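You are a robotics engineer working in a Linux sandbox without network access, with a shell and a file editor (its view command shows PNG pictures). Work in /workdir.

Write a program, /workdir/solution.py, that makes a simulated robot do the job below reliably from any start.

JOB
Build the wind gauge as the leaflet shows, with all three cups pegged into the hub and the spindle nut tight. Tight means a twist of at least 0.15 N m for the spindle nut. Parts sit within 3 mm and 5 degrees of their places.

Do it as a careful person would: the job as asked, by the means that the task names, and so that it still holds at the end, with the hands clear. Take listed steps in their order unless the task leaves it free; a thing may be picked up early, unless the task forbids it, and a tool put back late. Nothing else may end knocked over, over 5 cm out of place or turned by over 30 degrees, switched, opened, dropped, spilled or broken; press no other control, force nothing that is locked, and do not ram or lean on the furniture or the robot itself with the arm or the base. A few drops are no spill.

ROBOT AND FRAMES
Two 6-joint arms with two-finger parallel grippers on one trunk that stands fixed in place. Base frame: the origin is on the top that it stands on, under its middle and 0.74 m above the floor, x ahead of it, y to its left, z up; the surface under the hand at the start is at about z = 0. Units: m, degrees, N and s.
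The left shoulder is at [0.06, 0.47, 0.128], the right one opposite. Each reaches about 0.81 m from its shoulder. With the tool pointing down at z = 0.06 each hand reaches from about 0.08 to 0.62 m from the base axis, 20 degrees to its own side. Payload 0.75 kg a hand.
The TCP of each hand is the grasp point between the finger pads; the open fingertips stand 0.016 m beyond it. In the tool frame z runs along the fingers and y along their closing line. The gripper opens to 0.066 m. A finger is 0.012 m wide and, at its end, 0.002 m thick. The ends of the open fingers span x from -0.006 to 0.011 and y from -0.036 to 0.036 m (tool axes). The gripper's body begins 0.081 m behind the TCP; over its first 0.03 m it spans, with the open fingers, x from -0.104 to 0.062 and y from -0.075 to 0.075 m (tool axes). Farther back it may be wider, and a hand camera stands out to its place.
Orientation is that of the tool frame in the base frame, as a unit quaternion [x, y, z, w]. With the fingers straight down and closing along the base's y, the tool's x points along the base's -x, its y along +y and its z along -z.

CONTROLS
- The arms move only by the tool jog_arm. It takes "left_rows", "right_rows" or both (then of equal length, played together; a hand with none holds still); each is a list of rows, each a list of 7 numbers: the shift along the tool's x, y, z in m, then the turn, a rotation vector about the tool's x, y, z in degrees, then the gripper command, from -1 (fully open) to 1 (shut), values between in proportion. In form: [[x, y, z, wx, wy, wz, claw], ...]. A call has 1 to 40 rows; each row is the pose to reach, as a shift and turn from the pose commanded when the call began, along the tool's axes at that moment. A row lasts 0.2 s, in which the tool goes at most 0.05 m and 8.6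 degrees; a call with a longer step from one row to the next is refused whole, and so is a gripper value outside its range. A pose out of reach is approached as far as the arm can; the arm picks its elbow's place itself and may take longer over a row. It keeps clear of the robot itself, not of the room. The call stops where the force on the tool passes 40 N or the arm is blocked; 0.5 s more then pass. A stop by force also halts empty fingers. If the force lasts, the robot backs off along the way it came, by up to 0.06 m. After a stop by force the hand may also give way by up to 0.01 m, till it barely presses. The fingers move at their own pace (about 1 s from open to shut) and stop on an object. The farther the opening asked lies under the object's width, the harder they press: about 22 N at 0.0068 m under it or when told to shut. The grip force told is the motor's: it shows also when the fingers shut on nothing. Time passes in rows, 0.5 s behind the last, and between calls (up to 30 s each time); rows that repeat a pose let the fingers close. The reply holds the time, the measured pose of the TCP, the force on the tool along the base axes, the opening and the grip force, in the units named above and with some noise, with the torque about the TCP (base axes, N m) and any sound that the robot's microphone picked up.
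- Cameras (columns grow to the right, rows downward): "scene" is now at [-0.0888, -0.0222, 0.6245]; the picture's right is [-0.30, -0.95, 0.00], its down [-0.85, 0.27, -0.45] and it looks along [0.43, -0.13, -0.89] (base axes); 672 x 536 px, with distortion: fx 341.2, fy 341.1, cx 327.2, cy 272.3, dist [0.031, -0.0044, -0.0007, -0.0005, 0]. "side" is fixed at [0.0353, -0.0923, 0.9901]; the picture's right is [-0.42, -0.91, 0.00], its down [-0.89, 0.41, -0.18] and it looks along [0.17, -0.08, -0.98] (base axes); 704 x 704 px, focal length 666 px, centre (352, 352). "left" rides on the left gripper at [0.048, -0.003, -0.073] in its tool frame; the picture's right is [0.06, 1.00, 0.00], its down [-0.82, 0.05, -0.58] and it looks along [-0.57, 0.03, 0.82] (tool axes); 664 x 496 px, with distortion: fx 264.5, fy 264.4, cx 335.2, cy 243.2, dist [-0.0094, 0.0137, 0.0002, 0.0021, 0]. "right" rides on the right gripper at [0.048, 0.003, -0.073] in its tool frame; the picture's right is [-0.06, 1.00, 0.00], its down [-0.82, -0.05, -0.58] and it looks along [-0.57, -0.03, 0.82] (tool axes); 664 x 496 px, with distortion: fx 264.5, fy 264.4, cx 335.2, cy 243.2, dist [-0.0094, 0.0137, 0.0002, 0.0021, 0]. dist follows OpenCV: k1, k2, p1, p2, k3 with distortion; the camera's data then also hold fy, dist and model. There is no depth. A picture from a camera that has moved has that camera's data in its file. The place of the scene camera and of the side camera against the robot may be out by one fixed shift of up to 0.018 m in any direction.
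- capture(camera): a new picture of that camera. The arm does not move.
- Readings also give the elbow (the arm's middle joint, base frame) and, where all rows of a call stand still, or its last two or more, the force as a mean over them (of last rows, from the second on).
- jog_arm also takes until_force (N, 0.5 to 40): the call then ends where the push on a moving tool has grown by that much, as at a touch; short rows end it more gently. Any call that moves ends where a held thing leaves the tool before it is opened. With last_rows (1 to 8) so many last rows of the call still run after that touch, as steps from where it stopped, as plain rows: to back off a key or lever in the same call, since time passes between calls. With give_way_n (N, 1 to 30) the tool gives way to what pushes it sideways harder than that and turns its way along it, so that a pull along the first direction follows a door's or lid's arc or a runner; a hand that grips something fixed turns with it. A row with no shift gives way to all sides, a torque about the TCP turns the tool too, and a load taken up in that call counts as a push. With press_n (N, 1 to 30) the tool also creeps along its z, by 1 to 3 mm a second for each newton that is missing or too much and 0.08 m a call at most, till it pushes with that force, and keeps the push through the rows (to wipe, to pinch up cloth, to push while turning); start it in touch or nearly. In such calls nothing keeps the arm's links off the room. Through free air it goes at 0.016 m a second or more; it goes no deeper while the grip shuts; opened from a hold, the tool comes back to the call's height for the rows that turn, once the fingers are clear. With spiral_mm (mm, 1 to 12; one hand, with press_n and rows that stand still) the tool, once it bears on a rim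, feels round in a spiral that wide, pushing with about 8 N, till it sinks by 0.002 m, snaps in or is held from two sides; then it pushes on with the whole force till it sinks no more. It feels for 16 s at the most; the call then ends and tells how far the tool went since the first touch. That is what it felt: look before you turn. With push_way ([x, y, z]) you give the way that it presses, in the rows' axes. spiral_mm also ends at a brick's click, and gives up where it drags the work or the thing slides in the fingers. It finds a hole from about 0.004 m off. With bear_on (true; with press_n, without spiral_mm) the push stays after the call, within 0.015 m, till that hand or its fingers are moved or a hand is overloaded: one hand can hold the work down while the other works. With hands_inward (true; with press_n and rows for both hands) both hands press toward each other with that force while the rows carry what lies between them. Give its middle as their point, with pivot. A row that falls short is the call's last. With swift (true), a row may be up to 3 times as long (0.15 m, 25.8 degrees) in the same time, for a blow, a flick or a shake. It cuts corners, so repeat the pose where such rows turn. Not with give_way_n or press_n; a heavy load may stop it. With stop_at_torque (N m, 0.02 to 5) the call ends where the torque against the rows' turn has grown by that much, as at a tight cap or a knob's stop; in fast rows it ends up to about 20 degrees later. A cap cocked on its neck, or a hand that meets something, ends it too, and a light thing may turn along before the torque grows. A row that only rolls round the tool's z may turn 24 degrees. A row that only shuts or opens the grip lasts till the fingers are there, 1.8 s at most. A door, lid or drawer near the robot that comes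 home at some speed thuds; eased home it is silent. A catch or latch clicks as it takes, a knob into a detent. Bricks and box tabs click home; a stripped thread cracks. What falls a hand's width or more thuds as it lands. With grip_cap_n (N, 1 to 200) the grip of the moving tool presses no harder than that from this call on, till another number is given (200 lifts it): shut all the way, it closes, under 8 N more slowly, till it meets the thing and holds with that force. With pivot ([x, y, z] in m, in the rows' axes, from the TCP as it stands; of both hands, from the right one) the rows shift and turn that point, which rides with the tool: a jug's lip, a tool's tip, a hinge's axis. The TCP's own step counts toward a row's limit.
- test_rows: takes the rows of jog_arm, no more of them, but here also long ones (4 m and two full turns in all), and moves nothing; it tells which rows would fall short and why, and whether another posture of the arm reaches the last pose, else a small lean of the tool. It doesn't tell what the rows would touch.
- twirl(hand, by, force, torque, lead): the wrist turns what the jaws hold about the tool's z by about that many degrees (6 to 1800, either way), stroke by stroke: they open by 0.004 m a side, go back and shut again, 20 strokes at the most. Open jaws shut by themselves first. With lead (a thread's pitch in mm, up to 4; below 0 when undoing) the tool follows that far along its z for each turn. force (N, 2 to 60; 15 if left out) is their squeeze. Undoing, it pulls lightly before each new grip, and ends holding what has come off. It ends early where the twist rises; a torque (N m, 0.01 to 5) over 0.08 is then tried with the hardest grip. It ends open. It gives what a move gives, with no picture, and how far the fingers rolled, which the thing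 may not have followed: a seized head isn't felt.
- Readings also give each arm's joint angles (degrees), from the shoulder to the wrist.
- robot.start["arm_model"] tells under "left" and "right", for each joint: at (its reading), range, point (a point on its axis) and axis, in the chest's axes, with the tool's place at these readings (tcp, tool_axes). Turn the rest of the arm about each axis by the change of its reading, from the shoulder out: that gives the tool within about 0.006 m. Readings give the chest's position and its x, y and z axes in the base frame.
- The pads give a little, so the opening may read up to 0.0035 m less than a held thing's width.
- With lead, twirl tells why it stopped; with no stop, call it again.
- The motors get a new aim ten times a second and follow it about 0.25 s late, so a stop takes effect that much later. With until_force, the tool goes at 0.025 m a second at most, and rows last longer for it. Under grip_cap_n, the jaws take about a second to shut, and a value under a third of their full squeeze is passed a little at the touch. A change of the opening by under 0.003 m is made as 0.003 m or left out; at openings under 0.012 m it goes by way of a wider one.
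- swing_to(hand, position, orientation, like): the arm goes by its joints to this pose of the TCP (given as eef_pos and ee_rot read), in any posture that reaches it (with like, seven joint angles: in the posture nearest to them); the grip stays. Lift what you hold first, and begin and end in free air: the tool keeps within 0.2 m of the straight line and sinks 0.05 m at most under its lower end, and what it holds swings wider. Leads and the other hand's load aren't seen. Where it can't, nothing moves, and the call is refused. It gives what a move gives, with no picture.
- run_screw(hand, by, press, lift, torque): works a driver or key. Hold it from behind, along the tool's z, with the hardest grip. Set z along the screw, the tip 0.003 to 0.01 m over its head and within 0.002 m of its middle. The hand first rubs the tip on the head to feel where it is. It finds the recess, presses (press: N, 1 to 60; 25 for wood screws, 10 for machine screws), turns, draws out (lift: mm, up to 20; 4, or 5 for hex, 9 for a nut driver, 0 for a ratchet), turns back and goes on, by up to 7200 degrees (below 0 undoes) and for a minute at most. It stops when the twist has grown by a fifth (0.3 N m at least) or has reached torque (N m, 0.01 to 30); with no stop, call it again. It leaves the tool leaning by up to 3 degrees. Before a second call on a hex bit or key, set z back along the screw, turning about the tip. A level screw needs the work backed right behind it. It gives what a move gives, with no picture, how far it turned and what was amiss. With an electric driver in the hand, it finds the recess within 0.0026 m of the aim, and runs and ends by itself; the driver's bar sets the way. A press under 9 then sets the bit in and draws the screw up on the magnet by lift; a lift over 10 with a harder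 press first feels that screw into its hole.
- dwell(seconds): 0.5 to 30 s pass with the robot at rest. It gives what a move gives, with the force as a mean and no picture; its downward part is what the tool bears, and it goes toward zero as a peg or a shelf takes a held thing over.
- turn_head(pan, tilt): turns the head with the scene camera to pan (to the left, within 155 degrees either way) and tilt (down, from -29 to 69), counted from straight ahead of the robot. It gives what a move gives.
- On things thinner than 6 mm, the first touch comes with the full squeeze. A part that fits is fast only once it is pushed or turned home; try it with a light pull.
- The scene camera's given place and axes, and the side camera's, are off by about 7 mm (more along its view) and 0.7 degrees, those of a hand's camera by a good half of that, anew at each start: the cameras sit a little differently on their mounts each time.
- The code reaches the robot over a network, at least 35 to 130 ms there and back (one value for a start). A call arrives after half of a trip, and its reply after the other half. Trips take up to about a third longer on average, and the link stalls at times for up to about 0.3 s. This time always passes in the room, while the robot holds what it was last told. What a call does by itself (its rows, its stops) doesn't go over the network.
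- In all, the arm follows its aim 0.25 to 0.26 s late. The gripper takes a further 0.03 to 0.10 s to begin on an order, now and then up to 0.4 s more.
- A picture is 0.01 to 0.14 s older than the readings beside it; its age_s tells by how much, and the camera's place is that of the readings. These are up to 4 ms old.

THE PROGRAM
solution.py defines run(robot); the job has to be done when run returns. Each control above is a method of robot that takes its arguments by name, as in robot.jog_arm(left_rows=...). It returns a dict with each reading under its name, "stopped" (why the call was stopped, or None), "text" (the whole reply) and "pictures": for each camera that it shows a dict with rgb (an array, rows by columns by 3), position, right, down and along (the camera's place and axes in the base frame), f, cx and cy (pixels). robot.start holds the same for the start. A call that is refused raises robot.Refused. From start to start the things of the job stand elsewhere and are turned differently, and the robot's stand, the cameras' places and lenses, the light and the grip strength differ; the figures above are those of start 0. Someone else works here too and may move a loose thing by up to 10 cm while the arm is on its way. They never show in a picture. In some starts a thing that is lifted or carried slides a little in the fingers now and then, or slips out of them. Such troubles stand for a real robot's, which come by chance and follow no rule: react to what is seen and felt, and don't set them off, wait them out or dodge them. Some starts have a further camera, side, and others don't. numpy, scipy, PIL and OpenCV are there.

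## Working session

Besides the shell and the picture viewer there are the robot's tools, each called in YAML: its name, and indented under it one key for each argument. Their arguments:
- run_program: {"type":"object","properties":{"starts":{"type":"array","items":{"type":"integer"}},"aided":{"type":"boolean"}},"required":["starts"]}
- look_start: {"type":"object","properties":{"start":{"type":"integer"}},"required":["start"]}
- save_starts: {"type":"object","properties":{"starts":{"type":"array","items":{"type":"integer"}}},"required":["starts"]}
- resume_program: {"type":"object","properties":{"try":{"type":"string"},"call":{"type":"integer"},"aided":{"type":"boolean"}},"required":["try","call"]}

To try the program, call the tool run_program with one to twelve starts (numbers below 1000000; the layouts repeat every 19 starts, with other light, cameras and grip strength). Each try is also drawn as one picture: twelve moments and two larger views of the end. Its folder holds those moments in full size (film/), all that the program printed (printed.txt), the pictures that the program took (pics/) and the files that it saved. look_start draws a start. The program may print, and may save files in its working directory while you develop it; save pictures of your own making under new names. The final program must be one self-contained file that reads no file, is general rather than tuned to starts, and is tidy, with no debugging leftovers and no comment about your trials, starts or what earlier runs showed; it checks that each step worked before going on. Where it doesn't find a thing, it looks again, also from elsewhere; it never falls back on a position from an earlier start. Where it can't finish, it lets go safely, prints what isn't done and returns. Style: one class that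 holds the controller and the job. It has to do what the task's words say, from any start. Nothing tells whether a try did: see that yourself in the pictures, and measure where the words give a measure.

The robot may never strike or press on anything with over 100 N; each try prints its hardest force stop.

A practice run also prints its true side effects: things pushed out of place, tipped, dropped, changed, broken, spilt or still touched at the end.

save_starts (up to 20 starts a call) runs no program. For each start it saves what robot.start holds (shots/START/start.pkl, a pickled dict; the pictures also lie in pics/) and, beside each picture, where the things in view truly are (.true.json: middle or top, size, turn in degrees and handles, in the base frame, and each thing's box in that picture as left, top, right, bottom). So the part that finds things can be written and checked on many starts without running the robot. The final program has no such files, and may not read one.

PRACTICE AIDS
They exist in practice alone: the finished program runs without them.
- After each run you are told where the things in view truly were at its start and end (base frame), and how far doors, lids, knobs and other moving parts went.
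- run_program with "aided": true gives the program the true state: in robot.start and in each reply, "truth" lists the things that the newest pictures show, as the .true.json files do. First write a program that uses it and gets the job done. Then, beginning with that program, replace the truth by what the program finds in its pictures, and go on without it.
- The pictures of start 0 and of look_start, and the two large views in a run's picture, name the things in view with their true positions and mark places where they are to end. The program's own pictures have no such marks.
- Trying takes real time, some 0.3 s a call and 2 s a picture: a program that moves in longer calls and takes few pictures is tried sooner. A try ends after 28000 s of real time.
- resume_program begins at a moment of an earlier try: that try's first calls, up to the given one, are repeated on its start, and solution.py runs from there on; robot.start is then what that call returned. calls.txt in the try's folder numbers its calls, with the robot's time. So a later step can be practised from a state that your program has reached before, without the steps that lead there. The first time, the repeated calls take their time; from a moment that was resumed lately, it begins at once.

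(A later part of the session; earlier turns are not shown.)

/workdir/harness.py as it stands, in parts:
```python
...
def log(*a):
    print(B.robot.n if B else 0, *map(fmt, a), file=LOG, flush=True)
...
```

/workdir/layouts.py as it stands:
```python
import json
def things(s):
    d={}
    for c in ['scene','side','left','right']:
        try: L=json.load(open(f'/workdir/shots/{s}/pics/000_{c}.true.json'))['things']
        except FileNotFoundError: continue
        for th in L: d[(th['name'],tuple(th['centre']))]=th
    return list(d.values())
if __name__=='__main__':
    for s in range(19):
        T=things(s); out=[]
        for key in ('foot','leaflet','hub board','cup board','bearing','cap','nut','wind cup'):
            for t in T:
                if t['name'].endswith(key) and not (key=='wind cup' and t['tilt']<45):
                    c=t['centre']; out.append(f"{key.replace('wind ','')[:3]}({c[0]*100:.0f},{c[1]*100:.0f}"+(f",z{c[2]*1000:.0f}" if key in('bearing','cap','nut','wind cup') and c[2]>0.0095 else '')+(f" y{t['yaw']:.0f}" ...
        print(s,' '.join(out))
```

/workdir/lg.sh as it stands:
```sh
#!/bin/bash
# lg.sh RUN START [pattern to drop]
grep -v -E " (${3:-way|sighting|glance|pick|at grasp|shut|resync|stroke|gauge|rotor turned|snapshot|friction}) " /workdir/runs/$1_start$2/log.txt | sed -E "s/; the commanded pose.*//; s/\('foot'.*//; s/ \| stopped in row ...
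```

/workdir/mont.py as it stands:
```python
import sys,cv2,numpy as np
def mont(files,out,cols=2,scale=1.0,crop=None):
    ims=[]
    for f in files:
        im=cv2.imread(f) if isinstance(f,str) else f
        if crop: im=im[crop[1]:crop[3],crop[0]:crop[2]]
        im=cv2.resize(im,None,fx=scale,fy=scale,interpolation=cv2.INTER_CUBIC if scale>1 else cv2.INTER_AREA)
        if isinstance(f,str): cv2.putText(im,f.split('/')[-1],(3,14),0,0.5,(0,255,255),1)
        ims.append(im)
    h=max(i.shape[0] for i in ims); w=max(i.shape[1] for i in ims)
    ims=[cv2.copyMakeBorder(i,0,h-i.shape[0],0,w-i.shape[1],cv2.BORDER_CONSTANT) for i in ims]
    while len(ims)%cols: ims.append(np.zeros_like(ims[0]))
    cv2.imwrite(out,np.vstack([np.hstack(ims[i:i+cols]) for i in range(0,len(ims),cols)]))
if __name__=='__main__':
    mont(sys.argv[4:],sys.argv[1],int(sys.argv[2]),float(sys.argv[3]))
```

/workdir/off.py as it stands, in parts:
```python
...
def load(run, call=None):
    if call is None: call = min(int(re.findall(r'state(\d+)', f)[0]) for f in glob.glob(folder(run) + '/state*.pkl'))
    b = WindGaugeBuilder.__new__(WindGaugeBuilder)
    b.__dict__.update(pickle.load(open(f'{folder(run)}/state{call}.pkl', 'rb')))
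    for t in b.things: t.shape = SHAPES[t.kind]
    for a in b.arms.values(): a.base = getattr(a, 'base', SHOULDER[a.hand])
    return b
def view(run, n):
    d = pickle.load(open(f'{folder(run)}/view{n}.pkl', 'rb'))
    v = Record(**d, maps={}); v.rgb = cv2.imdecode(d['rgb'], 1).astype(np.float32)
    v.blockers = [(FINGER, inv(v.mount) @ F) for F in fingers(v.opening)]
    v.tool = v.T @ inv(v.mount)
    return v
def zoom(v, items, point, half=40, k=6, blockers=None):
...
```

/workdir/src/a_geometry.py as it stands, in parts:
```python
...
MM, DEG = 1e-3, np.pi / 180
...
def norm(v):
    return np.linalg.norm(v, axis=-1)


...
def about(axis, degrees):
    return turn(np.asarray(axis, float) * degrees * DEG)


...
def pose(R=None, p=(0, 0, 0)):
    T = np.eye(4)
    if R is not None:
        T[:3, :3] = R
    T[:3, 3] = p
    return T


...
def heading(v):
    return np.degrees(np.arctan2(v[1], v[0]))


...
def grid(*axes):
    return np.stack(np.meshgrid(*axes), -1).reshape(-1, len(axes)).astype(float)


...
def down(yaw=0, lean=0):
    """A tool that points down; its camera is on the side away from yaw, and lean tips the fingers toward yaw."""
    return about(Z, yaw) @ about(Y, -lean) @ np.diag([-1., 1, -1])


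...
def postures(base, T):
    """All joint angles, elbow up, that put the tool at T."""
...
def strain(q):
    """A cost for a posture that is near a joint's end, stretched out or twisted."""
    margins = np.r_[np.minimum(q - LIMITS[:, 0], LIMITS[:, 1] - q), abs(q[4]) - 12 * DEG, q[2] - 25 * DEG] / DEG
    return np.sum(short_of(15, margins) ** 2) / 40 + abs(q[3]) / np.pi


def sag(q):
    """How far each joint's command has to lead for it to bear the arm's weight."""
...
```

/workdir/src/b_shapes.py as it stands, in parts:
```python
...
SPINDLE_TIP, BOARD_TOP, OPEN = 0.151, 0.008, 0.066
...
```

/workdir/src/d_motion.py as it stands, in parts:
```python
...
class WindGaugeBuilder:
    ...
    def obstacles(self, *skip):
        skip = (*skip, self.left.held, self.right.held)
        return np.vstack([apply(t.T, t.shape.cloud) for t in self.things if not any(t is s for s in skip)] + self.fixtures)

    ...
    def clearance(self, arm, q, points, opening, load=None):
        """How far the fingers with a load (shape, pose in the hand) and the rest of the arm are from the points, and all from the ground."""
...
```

```bash
cd /workdir && cat harness.py; cat t23.py; cat r39.sh; ls ex; cat ex/toss.py; python3 layouts.py
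```

```text
# ---- development only
import pickle, base64, zlib, traceback, time
np.set_printoptions(precision=1, suppress=True, linewidth=200)
U = np.array([1e3] * 3 + [57.3] * 3)
NAMES = {'wind gauge foot': 'foot', 'rotor hub': 'hub', 'wind cup': 'cup', 'rain cap': 'cap', 'spindle nut': 'nut', 'ball bearing': 'bearing', 'wind gauge leaflet': 'leaflet'}
B = None
LOG = open('log.txt', 'w')
class Spy:
    def __init__(self, robot):
        self.r, self.start, self.Refused, self.n, self.last, self.truth = robot, robot.start, robot.Refused, 0, robot.start, robot.start.get('truth')
    def __getattr__(self, name):
        def f(**k):
            self.n += 1
            try: r = getattr(self.r, name)(**k)
            except self.Refused as e:
                self.n -= 1; log('REFUSED', name, str(e)[:300], k if name != 'jog_arm' else ''); raise
            if 'clock' in r: self.last = r
            if r.get('truth'): self.truth = r['truth']
            extra = [l for l in r['text'].split('\n') if not l.startswith(('left_', 'right_', 'clock', 'chest', 'head', 'left joints', 'right joints', 'stops so far')) and l.strip()] if name != 'capture' else []
            if extra: log('TEXT', name, ' | '.join(extra)[:300])
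            if 'clock' in r:
                for h in SIDE:
                    if r[h + '_contact_force'][2] > 17 or norm(r[h + '_contact_force']) > 27: log('FORCE', name, h, r[h + '_contact_force'])
            return r
        return f
def fmt(a):
    if isinstance(a, list): return '[' + ' '.join(map(fmt, a)) + ']'
    if isinstance(a, np.floating): a = float(a)
    if isinstance(a, float): return f'{a:.2f}'
    return str(a)
def log(*a):
    print(B.robot.n if B else 0, *map(fmt, a), file=LOG, flush=True)
def truth_of(kind, p):
    c = [th for th in (B.robot.truth or []) if NAMES.get(th['name']) == kind]
    return min(c, key=lambda th: norm(np.array(th['centre']) - p), default=None)
def centre(thing, T):
    c = thing.shape.middle.copy()
    if thing.kind == 'hub': c[:2] = 0
    return apply(T, c)
def log_fit(tag, thing, views, share, *more, T=None):
    err = ''
    if thing is not None:
        T = thing.T if T is None else T
        th = truth_of(thing.kind, centre(thing, T))
        err = f'{thing.kind} at {centre(thing, T) / MM} tilt {tilt(T):.0f}'
        if th: err += f" err {(centre(thing, T) - th['centre']) / MM} t{th['tilt']}"
    log(tag, err, 'share', float(share), *more)
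    for i, v in enumerate(views): overlay(B, v, f'{tag}{i}', thing, T)
def log_truth(tag, arm, *more):
    if B.robot.truth:
        B.robot.truth = B.robot.r.capture(camera='scene').get('truth'); B.robot.n += 1
    out = []
    for kind in ([arm.held.kind] if arm.held else ['nut']) + ['foot']:
        th = truth_of(kind, B.tool(arm)[:3, 3])
        if th: out.append((kind, th['centre'], th['yaw'], th['tilt']))
    log(tag, B.tool(arm)[:3, 3] / MM, *more, *out)
def overlay(b, view, name, thing=None, T=None):
    items = [(t, b.tool(a) @ a.hold if (a := next((a for a in b.arms.values() if a.held is t), None)) else t.T) for t in b.things if t is not thing]
    if thing is not None: items.append((thing, T))
    im = np.clip(255 * (np.maximum(view.rgb[..., ::-1], 0) / 255) ** 0.7, 0, 255).astype(np.uint8)
    im = cv2.resize(im, None, fx=2, fy=2, interpolation=cv2.INTER_CUBIC)
    items += [(Record(shape=SHAPES['board']), Tb) for Tb in b.boards]
    for t, T in items:
        l = outline(view, t.shape, inv(view.T) @ T, b.blockers(view, t))
        for p, o in zip(l.uv, l.outer):
            cv2.circle(im, tuple((((p + 0.5) * 2 - 0.5) * 16).astype(int)), 14, ((0, 255, 255) if o else (255, 255, 0)) if t is thing or thing is None else (255, 0, 255), -1, cv2.LINE_AA, 4)
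    cv2.putText(im, f'{b.robot.n} {name}', (330, 60), 0, 1.0, (255, 0, 0), 2)
    cv2.imwrite(f'o{b.robot.n:04d}_{name}.jpg', im, [1, 85])
def log_state(b):
    d = {k: v for k, v in b.__dict__.items() if k != 'robot'}
    shapes = [t.shape for t in b.things]
    for t in b.things: t.shape = None
    pickle.dump(d, open(f'state{b.robot.n}.pkl', 'wb'))
    for t, s in zip(b.things, shapes): t.shape = s
    log('snapshot', b.undone(), 'clock', b.robot.last.get('clock'), 'cpu', time.process_time())
    if STOP is not None and len(b.undone()) <= STOP: raise SystemExit
_look = WindGaugeBuilder.look
def look(self, arm):
    v = _look(self, arm)
    pickle.dump(dict(T=v.T, K=v.K, dist=v.dist, rgb=cv2.imencode('.png', np.clip(v.rgb, 0, 255).astype(np.uint8))[1], hand=arm.hand, read=v.read, offset=arm.offset, mount=arm.mount, opening=v.opening, truth=self.robot.truth), open(f'view{self.robot.n}.pkl', 'wb'))
    return v
WindGaugeBuilder.look = look
_print = print
def restore(robot):
    b = WindGaugeBuilder.__new__(WindGaugeBuilder)
    b.__dict__.update(pickle.loads(zlib.decompress(base64.b64decode(STATE))))
    b.robot = Spy(robot); b.robot.n = STATE_CALL
    for t in b.things: t.shape = SHAPES[t.kind]
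    for a in b.arms.values(): a.base = getattr(a, 'base', SHOULDER[a.hand])
    if 'clock' in robot.start: b.note(robot.start)
    return b
_init = Setback.__init__
Setback.__init__ = lambda self, *a: (log('SETBACK', *a), _init(self, *a))[1]
def run(robot):
    global B
    B = restore(robot) if 'STATE' in globals() else WindGaugeBuilder(Spy(robot))
    try: (globals().get('experiment') or WindGaugeBuilder.build)(B)
    except SystemExit: pass
    except Exception: print(traceback.format_exc()[-900:]); log(traceback.format_exc())
from off import *
from mont import mont
import time
ims=[]
def test(run,last,kind,b=None):
    b=load(run)
    have=sorted(int(re.findall(r'view(\d+)',f)[0]) for f in glob.glob(folder(run)+'/view*.pkl'))
    vs=[view(run,n) for n in have if n<=last][-2:]
    aim=apply(vs[-1].tool,[-.01,0,.11])
    th=min([t for t in vs[-1].truth if NAMES.get(t['name'])==kind],key=lambda t:norm(t['centre']-aim))
    it=iter(vs); b.look_at=lambda *a,**k: next(it); b.things=[t for t in b.things if t.kind!=kind and not(t.fitted and t.kind!='foot')]
    t0=time.time(); ok=b.inspect(kind,np.r_[th['centre'][:2],.012],None); t=b.things[-1]
    print(run,last,kind,ok,(apply(t.T,t.shape.middle)-th['centre'])/MM, round(tilt(t.T)), th['tilt'],round(time.time()-t0,1))
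    ims.extend(zoom(v,[(t.shape,t.T)]*ok,aim,60,2) for v in vs)
if __name__=='__main__':
    for a in (('024',184,'bearing'),('024',190,'hub'),('024',196,'cap'),('024',202,'nut'),('023_start5',77,'cap'),('023_start0',86,'cap'),('023_start8',94,'nut'),('023_start0',100,'nut'),('023_start0',70,'cup')): test(*a)
    mont(ims,'v/a.jpg',6,1)
    ims.clear()
    for a in (('025',227,'bearing'),):
        b=load('024',202); b.things=[t for t in b.things if t.kind!='bearing']
        for pair in ((227,278),(278,227),(452,227)):
            vs=[view('025',n) for n in pair]; it=iter(vs); b.look_at=lambda *a,**k: next(it)
            ok=b.inspect('bearing',np.array([.4325,-.4125,.012]),None); t=b.things.pop() if ok else None
            print(pair,ok,ok and (apply(t.T,t.shape.middle)/MM,tilt(t.T)))
            ims.extend(zoom(v,[(t.shape,t.T)] if ok else [],np.array([.44,-.418,.015]),40,3) for v in vs)
    for run in ('023_start0','023_start5','023_start8','023_start15'):
        n=int([l for l in open(folder(run)+'/log.txt') if 'inspect bearing' in l][-1].split()[0]); test(run,n,'bearing')
    mont(ims,'v/a.jpg',6,1)
python3 t39.py $1 8 15 1 > /tmp/a.txt 2>&1 & python3 t39.py $1 2 3 4 6 7 > /tmp/b.txt 2>&1; wait; cat /tmp/a.txt /tmp/b.txt | cut -c1-170
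common.py
e1.py
e10.py
e11.py
e2.py
e3.py
e4.py
e5.py
e6.py
e7.py
e8.py
e9.py
toss.py

def toss(b, kind, place, want):
    thing = b.parts(kind, False)[0]
    picks = b.picks(thing, b.obstacles(thing))
    lean = lambda p: angle(p.grasp.T[:3, 2], -Z)
    plan = min(picks, key=lambda p: p.cost - lean(p) + 100 * (p.arm is b.left))
    b.pick(plan); arm = plan.arm
    best = (np.inf,)
    for yaw, ln, roll in grid(np.arange(0, 360, 30), np.arange(40, 125, 10), [0, 180]):
        R = down(yaw, ln) @ about(Z, roll)
        for z in (0.03, 0.05, 0.07, 0.09, 0.11, 0.13):
            T = pose(R, [*place, z])
            own = ((tilt(T @ arm.hold) - want) / 10) ** 2 + z * 100
            if own < best[0]:
                c, q = b.effort(arm, [T], b.obstacles(), OPEN, best[0] - own)
                if q is not None and b.clearance(arm, q, b.obstacles(), OPEN)[2] > 0.005: best = own + c, q, T
    b.travel(arm, best[1]); log('toss', kind, tilt(best[2] @ arm.hold), best[2][:3, 3])
    arm.held = None; b.forget(thing); b.set_jaws(arm, OPEN); b.jog(arm, [arm.aim] * 5)
    b.park(arm)

def experiment(b):
    toss(b, 'cap', (0.42, -0.25), 150)
    toss(b, 'nut', (0.2, -0.25), 160)
    toss(b, 'hub', (0.3, -0.48), 150)
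    toss(b, 'bearing', (0.45, -0.42), 90)
    list(b.scene_views())
    tr = b.robot.r.capture(camera='scene')['truth']; b.robot.n += 1
    for th in tr:
        if NAMES.get(th['name']) in ('cap', 'nut', 'hub', 'bearing'):
            log(th); vs = []
            for _ in range(2): vs.append(b.look_at(np.array(th['centre']), vs))
    log_state(b)
0 foo(34,-5) lea(60,-6 y-91) hub(32,-28 y-89) cup(32,17 y-91) bea(23,-41) cap(31,-18,z12 t12) nut(16,-11) cup(13,-3 y-35) cup(23,13,z17 y-99)
1 foo(34,-5) lea(60,-5 y-90) hub(32,-30 y-88) cup(34,19 y-90) bea(35,-15) cap(21,-30,z14) nut(20,-16) cup(12,-3 y-36) cup(46,23,z24 y33)
2 foo(34,-15) hub(33,-38 y-94) cup(34,7 y-92) bea(23,-19) cap(45,-43,z14) nut(31,-57) cup(21,-3 y17) cup(29,24 y-179)
3 foo(34,-5) lea(61,-6 y-89) hub(34,-29 y-90) cup(34,19 y-90) bea(24,-22,z15) cap(25,-43) nut(18,-16) cup(23,4 y13) cup(18,17,z15 y11)
4 foo(34,-10) lea(61,-12 y-88) hub(34,-34 y-90) cup(34,14 y-90) bea(40,-48) cap(42,-29,z14) nut(17,-20) cup(15,-2 y-40) cup(28,25 y177)
5 foo(29,-5) lea(56,-5 y-89) hub(29,-29 y-90) cup(28,19 y-96) bea(29,-17) cap(40,2) nut(7,-11) cup(20,30,z10 y177 t107) cup(13,15,z15 y-53)
6 foo(34,-15) lea(60,-15 y-90) hub(33,-41 y-101) cup(34,9 y-90) bea(23,-10) cap(42,-38,z14) nut(24,-18) cup(29,-3 y57) cup(41,-5 y-18)
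7 foo(34,-15) lea(60,-15 y-91) hub(33,-38 y-91) cup(34,9 y-90) bea(39,-37,z15) cap(27,-53) nut(19,-32,z15) cup(25,-10 y82) cup(15,12 y-79)
8 foo(34,-5) lea(60,-8 y-90) hub(34,-29 y-90) cup(34,19 y-90) bea(41,-30,z15) cap(32,-42) nut(18,-36,z11 t46) cup(22,5 y147) cup(7,12 y66)
9 foo(34,-10) lea(61,-10 y-88) hub(34,-34 y-90) cup(34,14 y-90) bea(36,-20) cap(24,-27,z14) nut(46,-14) cup(15,-18 y16) cup(42,3 y170)
10 foo(34,-5) lea(61,-7 y-91) hub(34,-29 y-90) cup(34,19 y-90) bea(42,-19) cap(35,-42) nut(23,-13) cup(52,21,z11 y69 t107) cup(15,-2 y-70)
11 hub(28,-29 y-90) cup(29,19 y-90) bea(35,-38,z13 t29) cap(16,-15) nut(25,-44) cup(24,4 y-20) cup(15,13,z15 y44)
12 foo(34,-5) lea(61,-3 y-89) hub(34,-29 y-90) cup(31,18 y-88) bea(33,-43) cap(20,-6) nut(45,-12) cup(14,14 y-62) cup(43,27,z12 y41)
13 foo(34,-5) lea(61,-4 y-89) hub(33,-29 y-92) cup(33,18 y-94) bea(32,-16) cap(21,-4) nut(48,-32,z15) cup(18,7 y38) cup(41,9,z12 y-137)
14 foo(34,-5) lea(61,-4 y-88) hub(32,-30 y-82) cup(33,18 y-90) bea(35,-15) cap(26,-22,z12 t13) nut(30,-39,z11 t44) cup(16,15,z12 y-118) cup(37,7 y-178)
15 foo(34,-10) lea(60,-9 y-91) hub(32,-33 y-89) cup(31,13 y-86) bea(45,-6) cap(23,-32,z14) nut(18,-10) cup(38,5,z12 y-102) cup(12,6 y-64)
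16 foo(34,-5) lea(61,-7 y-91) hub(34,-29 y-90) cup(31,17 y-92) bea(18,-37,z13 t29) cap(11,-27) nut(14,-11) cup(20,3 y-114) cup(39,18,z19 y119 t74)
17 foo(34,-5) lea(61,-4 y-90) hub(32,-30 y-87) cup(34,19 y-90) bea(44,-10) cap(18,-8) nut(22,-31,z15) cup(31,5 y-22) cup(15,4 y-161)
18 foo(34,-5) lea(61,-6 y-92) hub(33,-30 y-84) cup(32,17 y-89) bea(42,-35,z15) cap(43,-23,z14) nut(48,-36,z15) cup(18,21,z12 y161) cup(42,16,z17 y-163)
```

```bash
cd /workdir && W=220 ./lg.sh 027 16 "way|sighting|resync|snapshot" | head -70
```

```text
6 leaflet leaflet at [634.7 -76.1 132.5] tilt 0 share 0.54 0.39
43 cal 12 [0.5 0.5 0.6 1.  1.2] [334.2 -51.4] [ 0.3 -0.   0.  -0.2  1.4 -1.5  0.3 -2.5 -1.  -0.  -0.1 -0.6] [ 1.2  0.4  0.  -3.9  0.7  3.8 -0.3  2.5 -0.6  0.5 -0.4 -0.8]
43 cal 12 [0.3 0.4 0.4 0.7 0.6] [333.8 -51.5] [ 0.2  0.1  0.  -0.2  1.4 -1.5  0.2 -2.7 -0.8  0.   0.  -0.3] [ 1.2  0.4  0.1 -3.9  0.6  3.6 -0.2  2.7 -0.7  0.2 -0.2 -0.2]
46 leaflet leaflet at [612.2 -69.1 132.5] tilt 0 share 0.53 0.39
46 again [ 0.1 -0.   0. ]
51 glance cup [185.   5.  12.] 0.70
54 inspect cup at [191.8  26.9   7.9] tilt 89 err [-3.2 -1.1 -1.1] t90 share 0.91 [0.91 0.91 0.56 0.50 0.72 0.69 0.45 0.41 0.39 0.44] 0.70
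57 glance cup [325.  147.5  12. ] 0.65
62 inspect cup at [307.  165.9  31.7] tilt 1 err [-4.  -1.1 -1.3] t1 share 0.90 [0.90 0.88 0.45 0.44 0.43 0.41 0.35 0.39 0.22 0.34] 0.60
65 glance cup [387.5 212.5  12. ] 0.66
70 inspect cup at [383.5 178.7  17.6] tilt 74 err [-3.5 -1.3 -1.4] t74 share 0.93 [0.93 0.93 0.93 0.51 0.40 0.52 0.60 0.59 0.45 0.45] 0.59
74 glance hub [ 330.  -287.5   12. ] 0.66
77 inspect hub at [ 328.5 -280.7   20.5] tilt 0 err [-3.5 -0.7 -3.5] t0 share 0.93 [0.93 0.77 0.34 0.25 0.26 0.29 0.23 0.24 0.20 0.26 0.20 0.25 0.19 0.31] 0.65
80 glance cap [ 100.  -272.5   12. ] 0.71
83 inspect cap at [ 108.4 -272.6    6.7] tilt 0 err [-2.6 -1.6  0.7] t0 share 0.92 [0.92 0.88 0.92 0.92 0.08 0.09] 0.68
86 glance nut [ 130.  -112.5   12. ] 0.72
89 inspect nut at [ 135.1 -112.8    7.1] tilt 0 err [-3.9 -1.8  0.1] t0 share 0.97 [0.84 0.70 0.97 0.65 0.82 0.81 0.78 0.70 0.35 0.37] 0.73
94 glance bearing [ 175.  -377.5   12. ] 0.59
94 SETBACK no hand can get a view there
97 glance bearing [157.5 152.5  12. ] 0.26
101 inspect bearing at [160.4 146.1  14.5] tilt 90 err [-22.6 512.1   1.5] t29 share 0.20 [0.17 0.20 0.20 0.18 0.13 0.09 0.11] 0.17
105 glance bearing [160. 210.  12.] 0.38
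110 inspect bearing at [166.8 202.1  14.2] tilt 91 err [-16.2 568.1   1.2] t29 share 0.44 [0.44 0.42 0.11 0.19 0.07 0.10 0.09] 0.27
114 glance bearing [ 187.5 -327.5   12. ] 0.39
118 inspect bearing at [ 190.6 -322.1   13.2] tilt 90 err [ 7.6 43.9  0.2] t29 share 0.43 [0.43 0.39 0.10 0.08 0.13 0.08 0.08] 0.22
124 glance bearing [ 170.  -367.5   12. ] 0.58
124 SETBACK no hand can get a view there
127 glance bearing [155.  157.5  12. ] 0.27
132 inspect bearing at [162.2 137.9  30.2] tilt 92 err [-20.8 503.9  17.2] t29 share 0.35 [0.35 0.31 0.10 0.13 0.12 0.11 0.10] 0.18
136 glance bearing [157.5 215.   12. ] 0.41
141 inspect bearing at [165.7 202.2  14. ] tilt 87 err [-17.3 568.2   1. ] t29 share 0.59 [0.56 0.59 0.14 0.11 0.08 0.08 0.12] 0.27
145 glance bearing [ 182.5 -320.    12. ] 0.36
149 inspect bearing at [ 187.  -320.6   14.1] tilt 87 err [ 4.  45.4  1.1] t29 share 0.28 [0.24 0.28 0.11 0.10 0.08 0.09 0.10] 0.20
155 glance bearing [ 187.5 -270.    12. ] 0.43
159 inspect bearing at [ 189.5 -270.5   14.7] tilt 83 err [ 6.5 95.5  1.7] t29 share 0.33 [0.20 0.32 0.33 0.21 0.11 0.12 0.11] 0.25
162 glance bearing [455. -55.  12.] 0.06
167 glance bearing [   0. -760.   12.] 0.14
171 inspect bearing at [ -11.  -756.6   13.6] tilt 91 err [-194.  -390.6    0.6] t29 share 0.17 [0.17 0.17 0.08 0.08 0.08 0.06 0.05] 0.19
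174 glance bearing [ 130. -760.   12.] 0.21
180 inspect bearing at [ 106.9 -755.9   13.4] tilt 90 err [ -76.1 -389.9    0.4] t29 share 0.31 [0.31 0.29 0.10 0.11 0.14 0.14 0.14] 0.27
188 glance bearing [327.5 -75.   12. ] 0.01
191 glance bearing [ 185. -120.   12.] 0.05
194 glance bearing [ 285. -100.   12.] 0.07
194 SETBACK no hand can get a view there
201 glance bearing [345. 250.  12.] 0.16
204 inspect bearing at [364.8 214.7  34. ] tilt 89 err [181.8 580.7  21. ] t29 share 0.20 [0.19 0.20 0.00 0.00 0.13 0.15 0.00] 0.16
207 glance bearing [422.5  97.5  12. ] 0.32
211 inspect bearing at [396.  138.5  16.1] tilt 23 err [213.  504.5   3.1] t29 share 0.24 [0.18 0.16 0.15 0.21 0.24 0.21 0.22] 0.26
215 glance bearing [500. 210.  12.] 0.01
218 glance bearing [345. 395.  12.] 0.01
225 glance bearing [-80. 260.  12.] 0.24
228 inspect bearing at [-95.2 261.2  13.5] tilt 91 err [-278.2  627.2    0.5] t29 share 0.19 [0.19 0.15 0.10 0.09 0.07 0.07 0.07] 0.14
231 glance bearing [-77.5 215.   12. ] 0.12
235 glance bearing [232.5 240.   12. ] 0.06
238 glance bearing [245. 335.  12.] 0.00
245 glance bearing [442.5 -72.5  12. ] 0.02
250 glance bearing [ 192.5 -260.    12. ] 0.39
255 inspect bearing at [ 193.7 -260.4   13.4] tilt 96 err [ 10.7 105.6   0.4] t29 share 0.45 [0.41 0.45 0.12 0.09 0.08 0.10 0.11] 0.22
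259 glance bearing [397.5 -65.   12. ] 0.01
263 glance bearing [ 195. -215.   12.] 0.19
266 inspect bearing at [ 190.3 -254.6   15. ] tilt 90 err [  7.3 111.4   2. ] t29 share 0.12 [0.09 0.13 0.12 0.11 0.07 0.11 0.08] 0.09
272 glance bearing [ -80. -320.   12.] 0.28
275 inspect bearing at [ -93.3 -309.6   14.4] tilt 89 err [-276.3   56.4    1.4] t29 share 0.24 [0.24 0.21 0.05 0.06 0.04 0.08 0.06] 0.17
278 glance bearing [-80.  -87.5  12. ] 0.12
281 glance bearing [-80. -50.  12.] 0.18
284 glance bearing [ -80. -145.   12.] 0.25
287 inspect bearing at [ -97.3 -162.7   13.6] tilt 92 err [-280.3  203.3    0.6] t29 share 0.20 [0.20 0.19 0.12 0.07 0.12 0.08 0.10] 0.13
291 SETBACK no hand can get a view there
294 glance bearing [  77.5 -737.5   12. ] 0.16
297 inspect bearing at [  86.  -745.7   34.2] tilt 91 err [ -97.  -379.7   21.2] t29 share 0.26 [0.14 0.26 0.12 0.08 0.10 0.10 0.07] 0.12
```

```bash
cd /workdir && ls runs/027_start16/state*; cat > t41.py <<'E'
from off import *
b=load('027_start16')
print([(t.kind,(t.T[:3,3]/MM).round()) for t in b.things])
b.things=[t for t in b.things if t.kind!='bearing']
point=np.array([.18,-.367,.013]); points=b.obstacles()
for away in (.085,.11):
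  n=0
  for arm in b.arms.values():
    toward = heading(point - arm.base)
    rooms=[]
    for side, lean, roll in grid([0, -45, 45], [0, 20, 40, 60], np.arange(0, 360, 45)):
        R = down(toward + side, lean) @ about(Z, roll)
        T = pose(R, point - R @ [-0.01, 0, away])
        for q in postures(arm.base,T):
            rooms.append(np.r_[b.clearance(arm,q,points,OPEN)/MM,side,lean,roll,strain(q)])
    rooms=np.array(rooms); print(away,arm.hand,len(rooms))
    if len(rooms): print(rooms[np.argsort(-rooms[:,1])[:8]])
E
python3 t41.py
```

```text
runs/027_start16/state385.pkl
[('foot', array([334., -52.,   0.])), ('leaflet', array([516., -68.,  -0.])), ('cup', array([230.,  61.,   6.])), ('cup', array([319., 211.,  11.])), ('cup', array([386., 128.,  13.])), ('hub', array([ 328., -281.,    5.])), ('cap', array([ 108., -273.,    1.])), ('nut', array([ 135., -113.,    0.]))]
0.085 left 5
[[ 22.3  40.    8.6   0.   60.   90.    7.1]
 [ 21.5  35.3   7.5   0.   60.    0.    5.2]
 [ 10.4  33.5  16.6   0.   60.  270.    7.1]
 [ 26.4  15.6  -2.    0.   60.  315.    5.5]
 [ 12.3  13.2  -2.    0.   60.   45.    5.5]]
0.085 right 120
[[ 18.3  12.9  73.4   0.    0.  270.    0. ]
 [ 18.3  12.9  73.4 -45.    0.  225.    0. ]
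 [ 18.3  12.9  73.4  45.    0.  315.    0. ]
 [ 18.3  12.9  73.4 -45.    0.   45.    0. ]
 [ 18.3  12.9  73.4  45.    0.  135.    0. ]
 [ 18.3  12.9  73.4   0.    0.   90.    0. ]
 [ 40.    5.9  81.4 -45.    0.  315.    0. ]
 [ 40.    5.9  81.4  45.    0.   45.    0. ]]
0.11 left 7
[[ 29.3  36.6  20.    0.   60.    0.    4.9]
 [ 37.   33.2  21.6   0.   60.   90.    3.5]
 [ 20.   33.   29.1   0.   60.  270.    3.5]
 [ 38.3  15.6  10.5   0.   60.  315.    4.5]
 [ 25.7  13.2  10.5   0.   60.   45.    4.5]
 [ 27.7  11.5  -3.    0.   60.  225.    2.7]
 [ 40.    2.5  -3.    0.   60.  135.    2.7]]
0.11 right 129
[[ 28.5  24.   98.4   0.    0.  225.    0. ]
 [ 28.5  24.   98.4 -45.    0.  180.    0. ]
 [ 28.5  24.   98.4  45.    0.  270.    0. ]
 [ 26.9  24.   98.4 -45.    0.   90.    0. ]
 [ 26.9  24.   98.4  45.    0.  180.    0. ]
 [ 26.9  24.   98.4   0.    0.  135.    0. ]
 [ 20.3  24.   98.4   0.    0.  270.    0. ]
 [ 20.3  24.   98.4 -45.    0.  225.    0. ]]
```

View /workdir/start0/pics/000_scene.png

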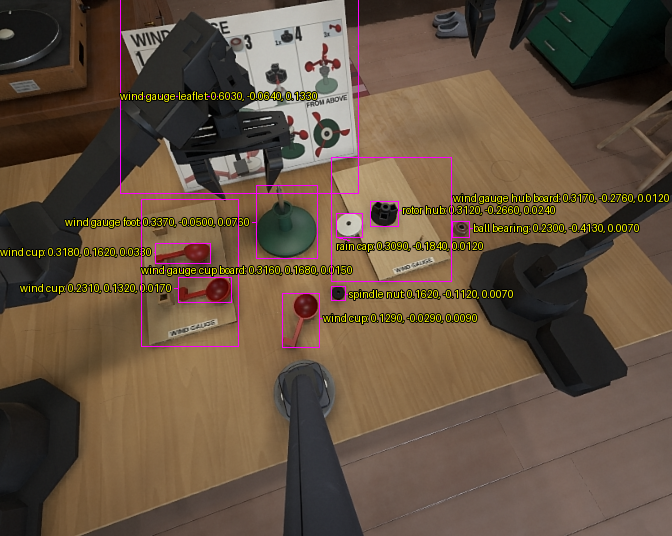

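```bash
cd /workdir && cat > t42.py <<'E'
import glob,re,numpy as np
rows=[]
for f in sorted(glob.glob('runs/027_start*/log.txt')):
    g=None
    for l in open(f):
        if ' glance ' in l: g=float(l.split()[-1])
        m=re.match(r'(\d+) inspect (\w+) at \[(.*?)\] tilt (\d+) err \[(.*?)\] t(\d+) share ([\d.]+) \[(.*)\] ([-\d.]+)',l)
        if m:
            err=np.array(m[5].split(),float)
            rows.append((m[2],np.linalg.norm(err)<15,f.split('/')[1],int(m[1]),g,float(m[9]),float(m[7]),int(m[4]),int(m[6]),err))
for k in ('cup','hub','cap','nut','bearing'):
    for t in (True,False):
        r=[x for x in rows if x[0]==k and x[1]==t]
        if r:
            a=np.array([x[4:7] for x in r]); print(k,t,len(r),'min',a.min(0),'max',a.max(0))
            if t:
                for x in r:
                    if x[6]<0.8 or x[5]<0.45 or abs(x[7]-x[8])>4: print('    ',x[2:])
            else:
                for x in r:
                    if x[6]>0.5: print('    F',x[2:])
E
python3 t42.py; grep -c SETBACK runs/027_start*/log.txt
```

```text
cup True 40 min [0.22 0.48 0.53] max [0.7  0.71 0.95]
     ('027_start12', 54, 0.65, 0.57, 0.79, 1, 1, array([ 2.1,  1.6, -1.5]))
     ('027_start12', 68, 0.56, 0.7, 0.77, 91, 90, array([ 2.6,  0.9, -1.7]))
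     ('027_start12', 408, 0.39, 0.62, 0.78, 91, 90, array([ 1.7,  1. , -2.2]))
     ('027_start13', 238, 0.68, 0.67, 0.73, 90, 90, array([-2.9,  0.6, -0.1]))
     ('027_start17', 54, 0.69, 0.7, 0.76, 89, 90, array([ 1.6, -0.8, -1.1]))
     ('027_start5', 54, 0.66, 0.48, 0.61, 102, 107, array([-2.5,  1.9,  1.6]))
     ('027_start5', 62, 0.59, 0.49, 0.53, 93, 90, array([ 1.8,  0.6, -0.4]))
cup False 3 min [0.13 0.1  0.08] max [0.28 0.19 0.27]
hub True 12 min [0.55 0.57 0.9 ] max [0.7  0.67 0.97]
hub False 2 min [0.17 0.12 0.11] max [0.66 0.35 0.48]
cap True 16 min [0.59 0.53 0.86] max [0.71 0.71 0.97]
nut True 21 min [0.64 0.54 0.57] max [0.76 0.74 0.97]
     ('027_start5', 113, 0.69, 0.6, 0.6, 0, 0, array([ 1.5,  2.2, -0.3]))
     ('027_start5', 147, 0.69, 0.6, 0.57, 0, 0, array([0.9, 2. , 0.5]))
     ('027_start9', 550, 0.73, 0.63, 0.77, 91, 90, array([-7. , -1.7,  0. ]))
nut False 7 min [0.16 0.1  0.1 ] max [0.26 0.2  0.22]
bearing True 10 min [0.36 0.46 0.85] max [0.59 0.66 0.93]
bearing False 79 min [0.14 0.09 0.08] max [0.49 0.43 0.86]
    F ('027_start16', 141, 0.41, 0.27, 0.59, 87, 29, array([-17.3, 568.2,   1. ]))
    F ('027_start16', 409, 0.42, 0.27, 0.62, 94, 29, array([-17.8, 568.4,   0.8]))
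    F ('027_start16', 442, 0.47, 0.38, 0.58, 93, 29, array([-20.1, 571.6,   2. ]))
    F ('027_start16', 492, 0.43, 0.34, 0.6, 85, 29, array([ 6.3, 95.8,  1. ]))
    F ('027_start16', 529, 0.21, 0.42, 0.53, 89, 29, array([213.9, 499.9,  -1. ]))
    F ('027_start16', 577, 0.4, 0.23, 0.51, 95, 29, array([ 10.6, 106.5,   1.7]))
    F ('027_start16', 714, 0.39, 0.26, 0.62, 94, 29, array([-17.7, 568.3,   1.1]))
    F ('027_start16', 926, 0.43, 0.38, 0.67, 92, 29, array([ 7.3, 96.9, -0.2]))
    F ('027_start16', 954, 0.46, 0.43, 0.67, 93, 29, array([-17. , 561.1,   1.3]))
    F ('027_start16', 1026, 0.43, 0.43, 0.86, 90, 29, array([ 7.2, 91.5,  0.9]))
    F ('027_start16', 1058, 0.47, 0.38, 0.67, 95, 29, array([-20.2, 571.7,   1.2]))
    F ('027_start16', 1100, 0.41, 0.35, 0.65, 80, 29, array([ 4.9, 44.1,  0.3]))
runs/027_start0/log.txt:1
runs/027_start10/log.txt:0
runs/027_start11/log.txt:0
runs/027_start12/log.txt:2
runs/027_start13/log.txt:0
runs/027_start14/log.txt:1
runs/027_start16/log.txt:38
runs/027_start17/log.txt:0
runs/027_start18/log.txt:0
runs/027_start5/log.txt:12
runs/027_start9/log.txt:20
```

```bash
cd /workdir && for s in 0 5 9 10 11 12 13 14 17 18; do echo == $s; grep -E "SETBACK|REFUSED|FORCE|blocked [0-9]" runs/027_start$s/log.txt | grep -v "no hand can get a view" | cut -c1-110 | tr '\n' ';' | cut -c1-900; echo; done
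```

```text
== 0
192 blocked 60.83 57.50;293 SETBACK no hand can get at the cup;473 blocked 20.45 17.50;511 blocked 3.63 0.00;

== 5
210 SETBACK there is no clear way for the left arm;216 SETBACK there is no clear way for the left arm;216 SETBACK there is no clear way for the left arm;431 blocked 16.36 11.30;433 blocked 3.95 0.97;492 blocked 14.83 11.30;494 blocked 13.53 9.72;512 blocked 14.73 11.30;550 SETBACK the cup had to be put down for a better hold;698 blocked 3.88 0.00;

== 9
127 blocked 44.90 42.00;147 SETBACK the hub slipped out of the fingers;195 blocked 41.47 36.50;296 blocked 14.37 11.30;477 SETBACK the nut slipped out of the fingers;504 SETBACK there is no clear way for the right arm;550 SETBACK the nut had to be put down for a better hold;574 SETBACK the nut slipped out of the fingers;611 SETBACK the nut slipped out of the fingers;667 blocked 3.85 0.00;

== 10
133 blocked 54.92 51.00;257 blocked 14.18 11.30;396 blocked 14.03 8.30;

== 11
156 blocked 55.66 51.00;436 blocked 9.72 5.50;

== 12
127 blocked 63.71 60.00;359 blocked 13.39 8.30;391 SETBACK the left arm cannot reach that far;467 blocked 14.86 11.30;545 SETBACK the nut is no longer where it was;

== 13
133 blocked 55.10 51.00;377 blocked 14.69 11.30;480 blocked 23.85 20.50;

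== 14
128 blocked 54.69 51.00;130 blocked 45.47 42.66;180 blocked 52.23 48.50;387 SETBACK the left arm cannot reach that far;

== 17
145 blocked 6.73 3.00;184 blocked 54.42 51.50;396 blocked 20.24 17.30;

== 18
186 blocked 40.87 36.50;333 blocked 21.50 17.30;407 blocked 17.41 14.30;
```

```bash
cd /workdir && W=200 ./lg.sh 027 5 "sighting|resync|snapshot|stroke|gauge|rotor turned|shut" | sed -n '1,200p' | awk '$1<130 || ($1>380 && $1<600)' | head -120; ls runs/027_start5/o011*
```

```text
0 way 2 15.00 [22. 25. 70.]
2 way 2 15.00 [22. 25. 70.]
6 leaflet leaflet at [527.6 -48.3 132.5] tilt 0 share 0.74 0.69
6 way 2 15.00 [22. 25. 70.]
9 way 2 15.00 [22. 25. 70.]
12 way 2 15.00 [22. 25. 70.]
15 way 2 15.00 [22. 25. 70.]
18 way 4 12.02 [22. 25. 70.]
23 way 2 15.00 [22. 25. 70.]
24 way 2 15.00 [22. 25. 70.]
27 way 2 15.00 [22. 25. 70.]
30 way 2 15.00 [22. 25. 70.]
33 way 2 15.00 [22. 25. 70.]
36 cal 9 [0.3 0.5 0.4 1.2 1.2] [288.7 -49.8] [-0.2  0.1 -0.4  2.6  2.   1.4  0.1 -4.5 -0.6  0.3 -1.7 -0.2] [ 0.6  0.3  0.1 -3.2  0.2  3.5 -0.1  4.5 -0.   0.4  0.7  0. ]
36 cal 9 [0.2 0.3 0.2 0.9 1.1] [288.8 -49.4] [-0.2  0.1 -0.4  2.6  2.   1.5  0.1 -4.6 -0.3  0.1  0.  -0.2] [ 0.7  0.3  0.1 -3.2  0.2  3.5 -0.1  4.6 -0.1  0.  -0.1  0.1]
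36 way 2 15.00 [22. 25. 70.]
39 leaflet leaflet at [556.5 -45.3 132.5] tilt 0 share 0.73 0.69
39 again [0.  0.1 0. ]
41 way 2 15.00 [22. 25. 70.]
44 glance cup [287.5 160.   12. ] 0.68
44 way 2 15.00 [22. 25. 70.]
47 inspect cup at [276.7 184.6  32.2] tilt 1 err [-1.3  0.6 -0.8] t1 share 0.91 [0.91 0.88 0.44 0.43 0.34 0.42 0.38 0.25 0.31 0.30] 0.66
47 way 2 2.00 [20.3 16.4 70. ]
50 glance cup [175.  297.5  12. ] 0.66
50 way 2 2.00 [21.2 16.8 70. ]
51 way 2 6.72 [22. 25. 70.]
54 inspect cup at [196.5 296.9  11.6] tilt 102 err [-2.5  1.9  1.6] t107 share 0.61 [0.61 0.61 0.41 0.34 0.38 0.34 0.31 0.21 0.30 0.30] 0.48
54 way 2 7.42 [22. 25. 70.]
57 glance cup [155.  127.5  12. ] 0.59
57 way 3 15.00 [22. 25. 70.]
59 way 2 12.45 [22. 25. 70.]
62 inspect cup at [134.8 148.6  14.6] tilt 93 err [ 1.8  0.6 -0.4] t90 share 0.53 [0.51 0.53 0.47 0.30 0.23 0.38 0.34 0.27 0.34 0.34] 0.49
62 way 2 3.61 [22. 25. 70.]
65 glance cup [115. 180.  12.] 0.28
65 way 3 1.88 [22. 25. 70.]
69 inspect cup at [142.3 162.2  21.5] tilt 91 err [ 9.3 14.2  6.5] t90 share 0.18 [0.13 0.15 0.18 0.15 0.13 0.12 0.13 0.15 0.14 0.13] 0.19
69 way 2 3.12 [22. 25. 70.]
70 way 2 15.00 [22. 25. 70.]
73 glance cup [ 657.5 -342.5   12. ] 0.27
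73 way 4 2.00 [22.  21.9 70. ]
78 inspect cup at [ 678.2 -346.    42.3] tilt 7 err [ 400.2 -530.     9.3] t1 share 0.27 [0.25 0.11 0.16 0.27 0.14 0.12 0.11 0.07 0.16 0.17] 0.18
78 way 3 2.00 [22.  22.2 70. ]
82 glance cup [ 290.  -162.5   12. ] 0.13
82 way 2 15.00 [22. 25. 70.]
85 inspect cup at [ 303.4 -188.2   44.4] tilt 2 err [  25.4 -372.2   11.4] t1 share 0.08 [0.06 0.08 0.05 0.05 0.05 0.05 0.03 0.04 0.05 0.04] 0.10
85 way 2 2.33 [22. 25. 70.]
88 glance hub [ 285.  -277.5   12. ] 0.70
88 way 4 2.95 [22. 25. 70.]
94 inspect hub at [ 281.8 -279.9   21.7] tilt 0 err [-0.2  0.1 -2.3] t0 share 0.95 [0.96 0.75 0.37 0.39 0.33 0.32 0.36 0.23 0.40 0.28 0.31 0.19 0.24 0.20] 0.57
94 way 3 1.27 [22.  25.  61.9]
99 glance cap [392.5  20.   12. ] 0.69
99 way 2 7.40 [22. 25. 70.]
100 way 2 5.59 [22. 25. 70.]
103 inspect cap at [402.5  20.2   5.6] tilt 0 err [ 1.5  0.2 -0.4] t0 share 0.90 [0.88 0.73 0.87 0.57 0.09 0.10] 0.64
103 way 4 0.57 [22. 25. 70.]
108 glance nut [  70.  -112.5   12. ] 0.69
108 way 3 1.18 [22.  24.8 70. ]
110 way 2 2.00 [22.  25.  63.4]
113 inspect nut at [  67.5 -109.8    6.7] tilt 0 err [ 1.5  2.2 -0.3] t0 share 0.60 [0.47 0.48 0.54 0.50 0.40 0.59 0.46 0.47 0.30 0.35] 0.60
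113 way 2 1.57 [22.  25.  62.8]
116 glance nut [ 517.5 -677.5   12. ] 0.00
116 way 3 2.00 [22.  25.  63.5]
120 glance nut [337.5 -52.5  12. ] 0.05
120 SETBACK no hand can get a view there
120 way 2 2.00 [22.  25.  62.3]
123 glance bearing [ 290. -165.   12.] 0.55
123 way 4 2.00 [22.  25.  62.4]
128 inspect bearing at [ 291.1 -167.3    5.6] tilt 0 err [ 1.1  0.7 -1.4] t0 share 0.86 [0.86 0.32 0.30 0.39 0.36 0.20 0.22] 0.60
128 way 2 2.00 [22.  25.  61.8]
381 load cap at [351.3 149.5  73.7] tilt 3 err [-0.7  2.5  0.7] t3 share 0.81 [-0.1 -0.   1.5  0.3  2.6  0. ]
385 way 2 2.00 [22.  25.  53.2]
388 glance cap [350.6 150.7  16.3] 0.71
388 way 3 2.00 [18.5 25.  53. ]
392 inspect cap at [351.  149.6  15.3] tilt 0 err [-0.   1.6  1.3] t0 share 0.95 [0.95 0.88 0.95 0.95 0.11 0.09] 0.71
392 room nut 1.32 1.32
392 plan cup right 3.78 5.61 [ 76.3  45.3  49.8  19.9  70.8 124.4] [-0.7 -0.7 -0. ]
392 way 2 2.00 [18.1 25.  52.5]
393 way 3 2.00 [22.  25.  62.9]
397 pick cup at [136.1 150.4  13.3] tilt 89 err [ 3.1  2.4 -1.7] t90 share 0.95 [ 5.2  4.5 -0.1  0.1  0.4 -1.8]
runs/027_start5/o0113_inspect0.jpg
runs/027_start5/o0113_inspect1.jpg
```

```bash
cd /workdir && cat > t43.py <<'E'
from off import *
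from mont import mont
b=load('027_start5'); ims=[]
for ns,kind,p in (((108,113),'nut',[.067,-.11,.007]),((50,54),'cup',[.1965,.297,.012]),((57,62),'cup',[.135,.148,.015])):
    for n in ns:
        v=view('027_start5',n); print(n,v.hand,v.read/DEG,sag(v.read)/DEG)
        ims.append(zoom(v,[],np.array(p),100,2))
mont(ims,'v/a.jpg',2,1)
E
python3 t43.py; python3 mont.py v/b.jpg 2 0.6 runs/027_start5/o0113_inspect?.jpg runs/027_start5/o0062_inspect?.jpg
```

```text
108 left [-71.9  24.9  89.2 -47.6  52.2 -51.5] [ 0.  -1.1 -0.5 -0.6 -0.   0.1]
113 right [ 90.  -11.  131.4   1.9  39.2  89.5] [ 0.  -0.5 -0.5 -0.1 -0.1 -0.1]
50 left [-19.3 -38.  143.7 -23.8  70.1 130.7] [ 0.  -0.1 -0.5 -0.6  0.  -0. ]
54 right [ 80.3  53.1  34.9   2.5  51.  132.4] [ 0.  -1.5 -0.6 -0.1 -0.1 -0.1]
57 right [72.2 34.5 59.  19.9 74.7 30.8] [ 0.  -1.3 -0.6  0.4 -0.1 -0.1]
62 left [ -95.8  -13.8  127.3   18.3   57.9 -120. ] [ 0.  -0.5 -0.5  0.4 -0.   0. ]
```

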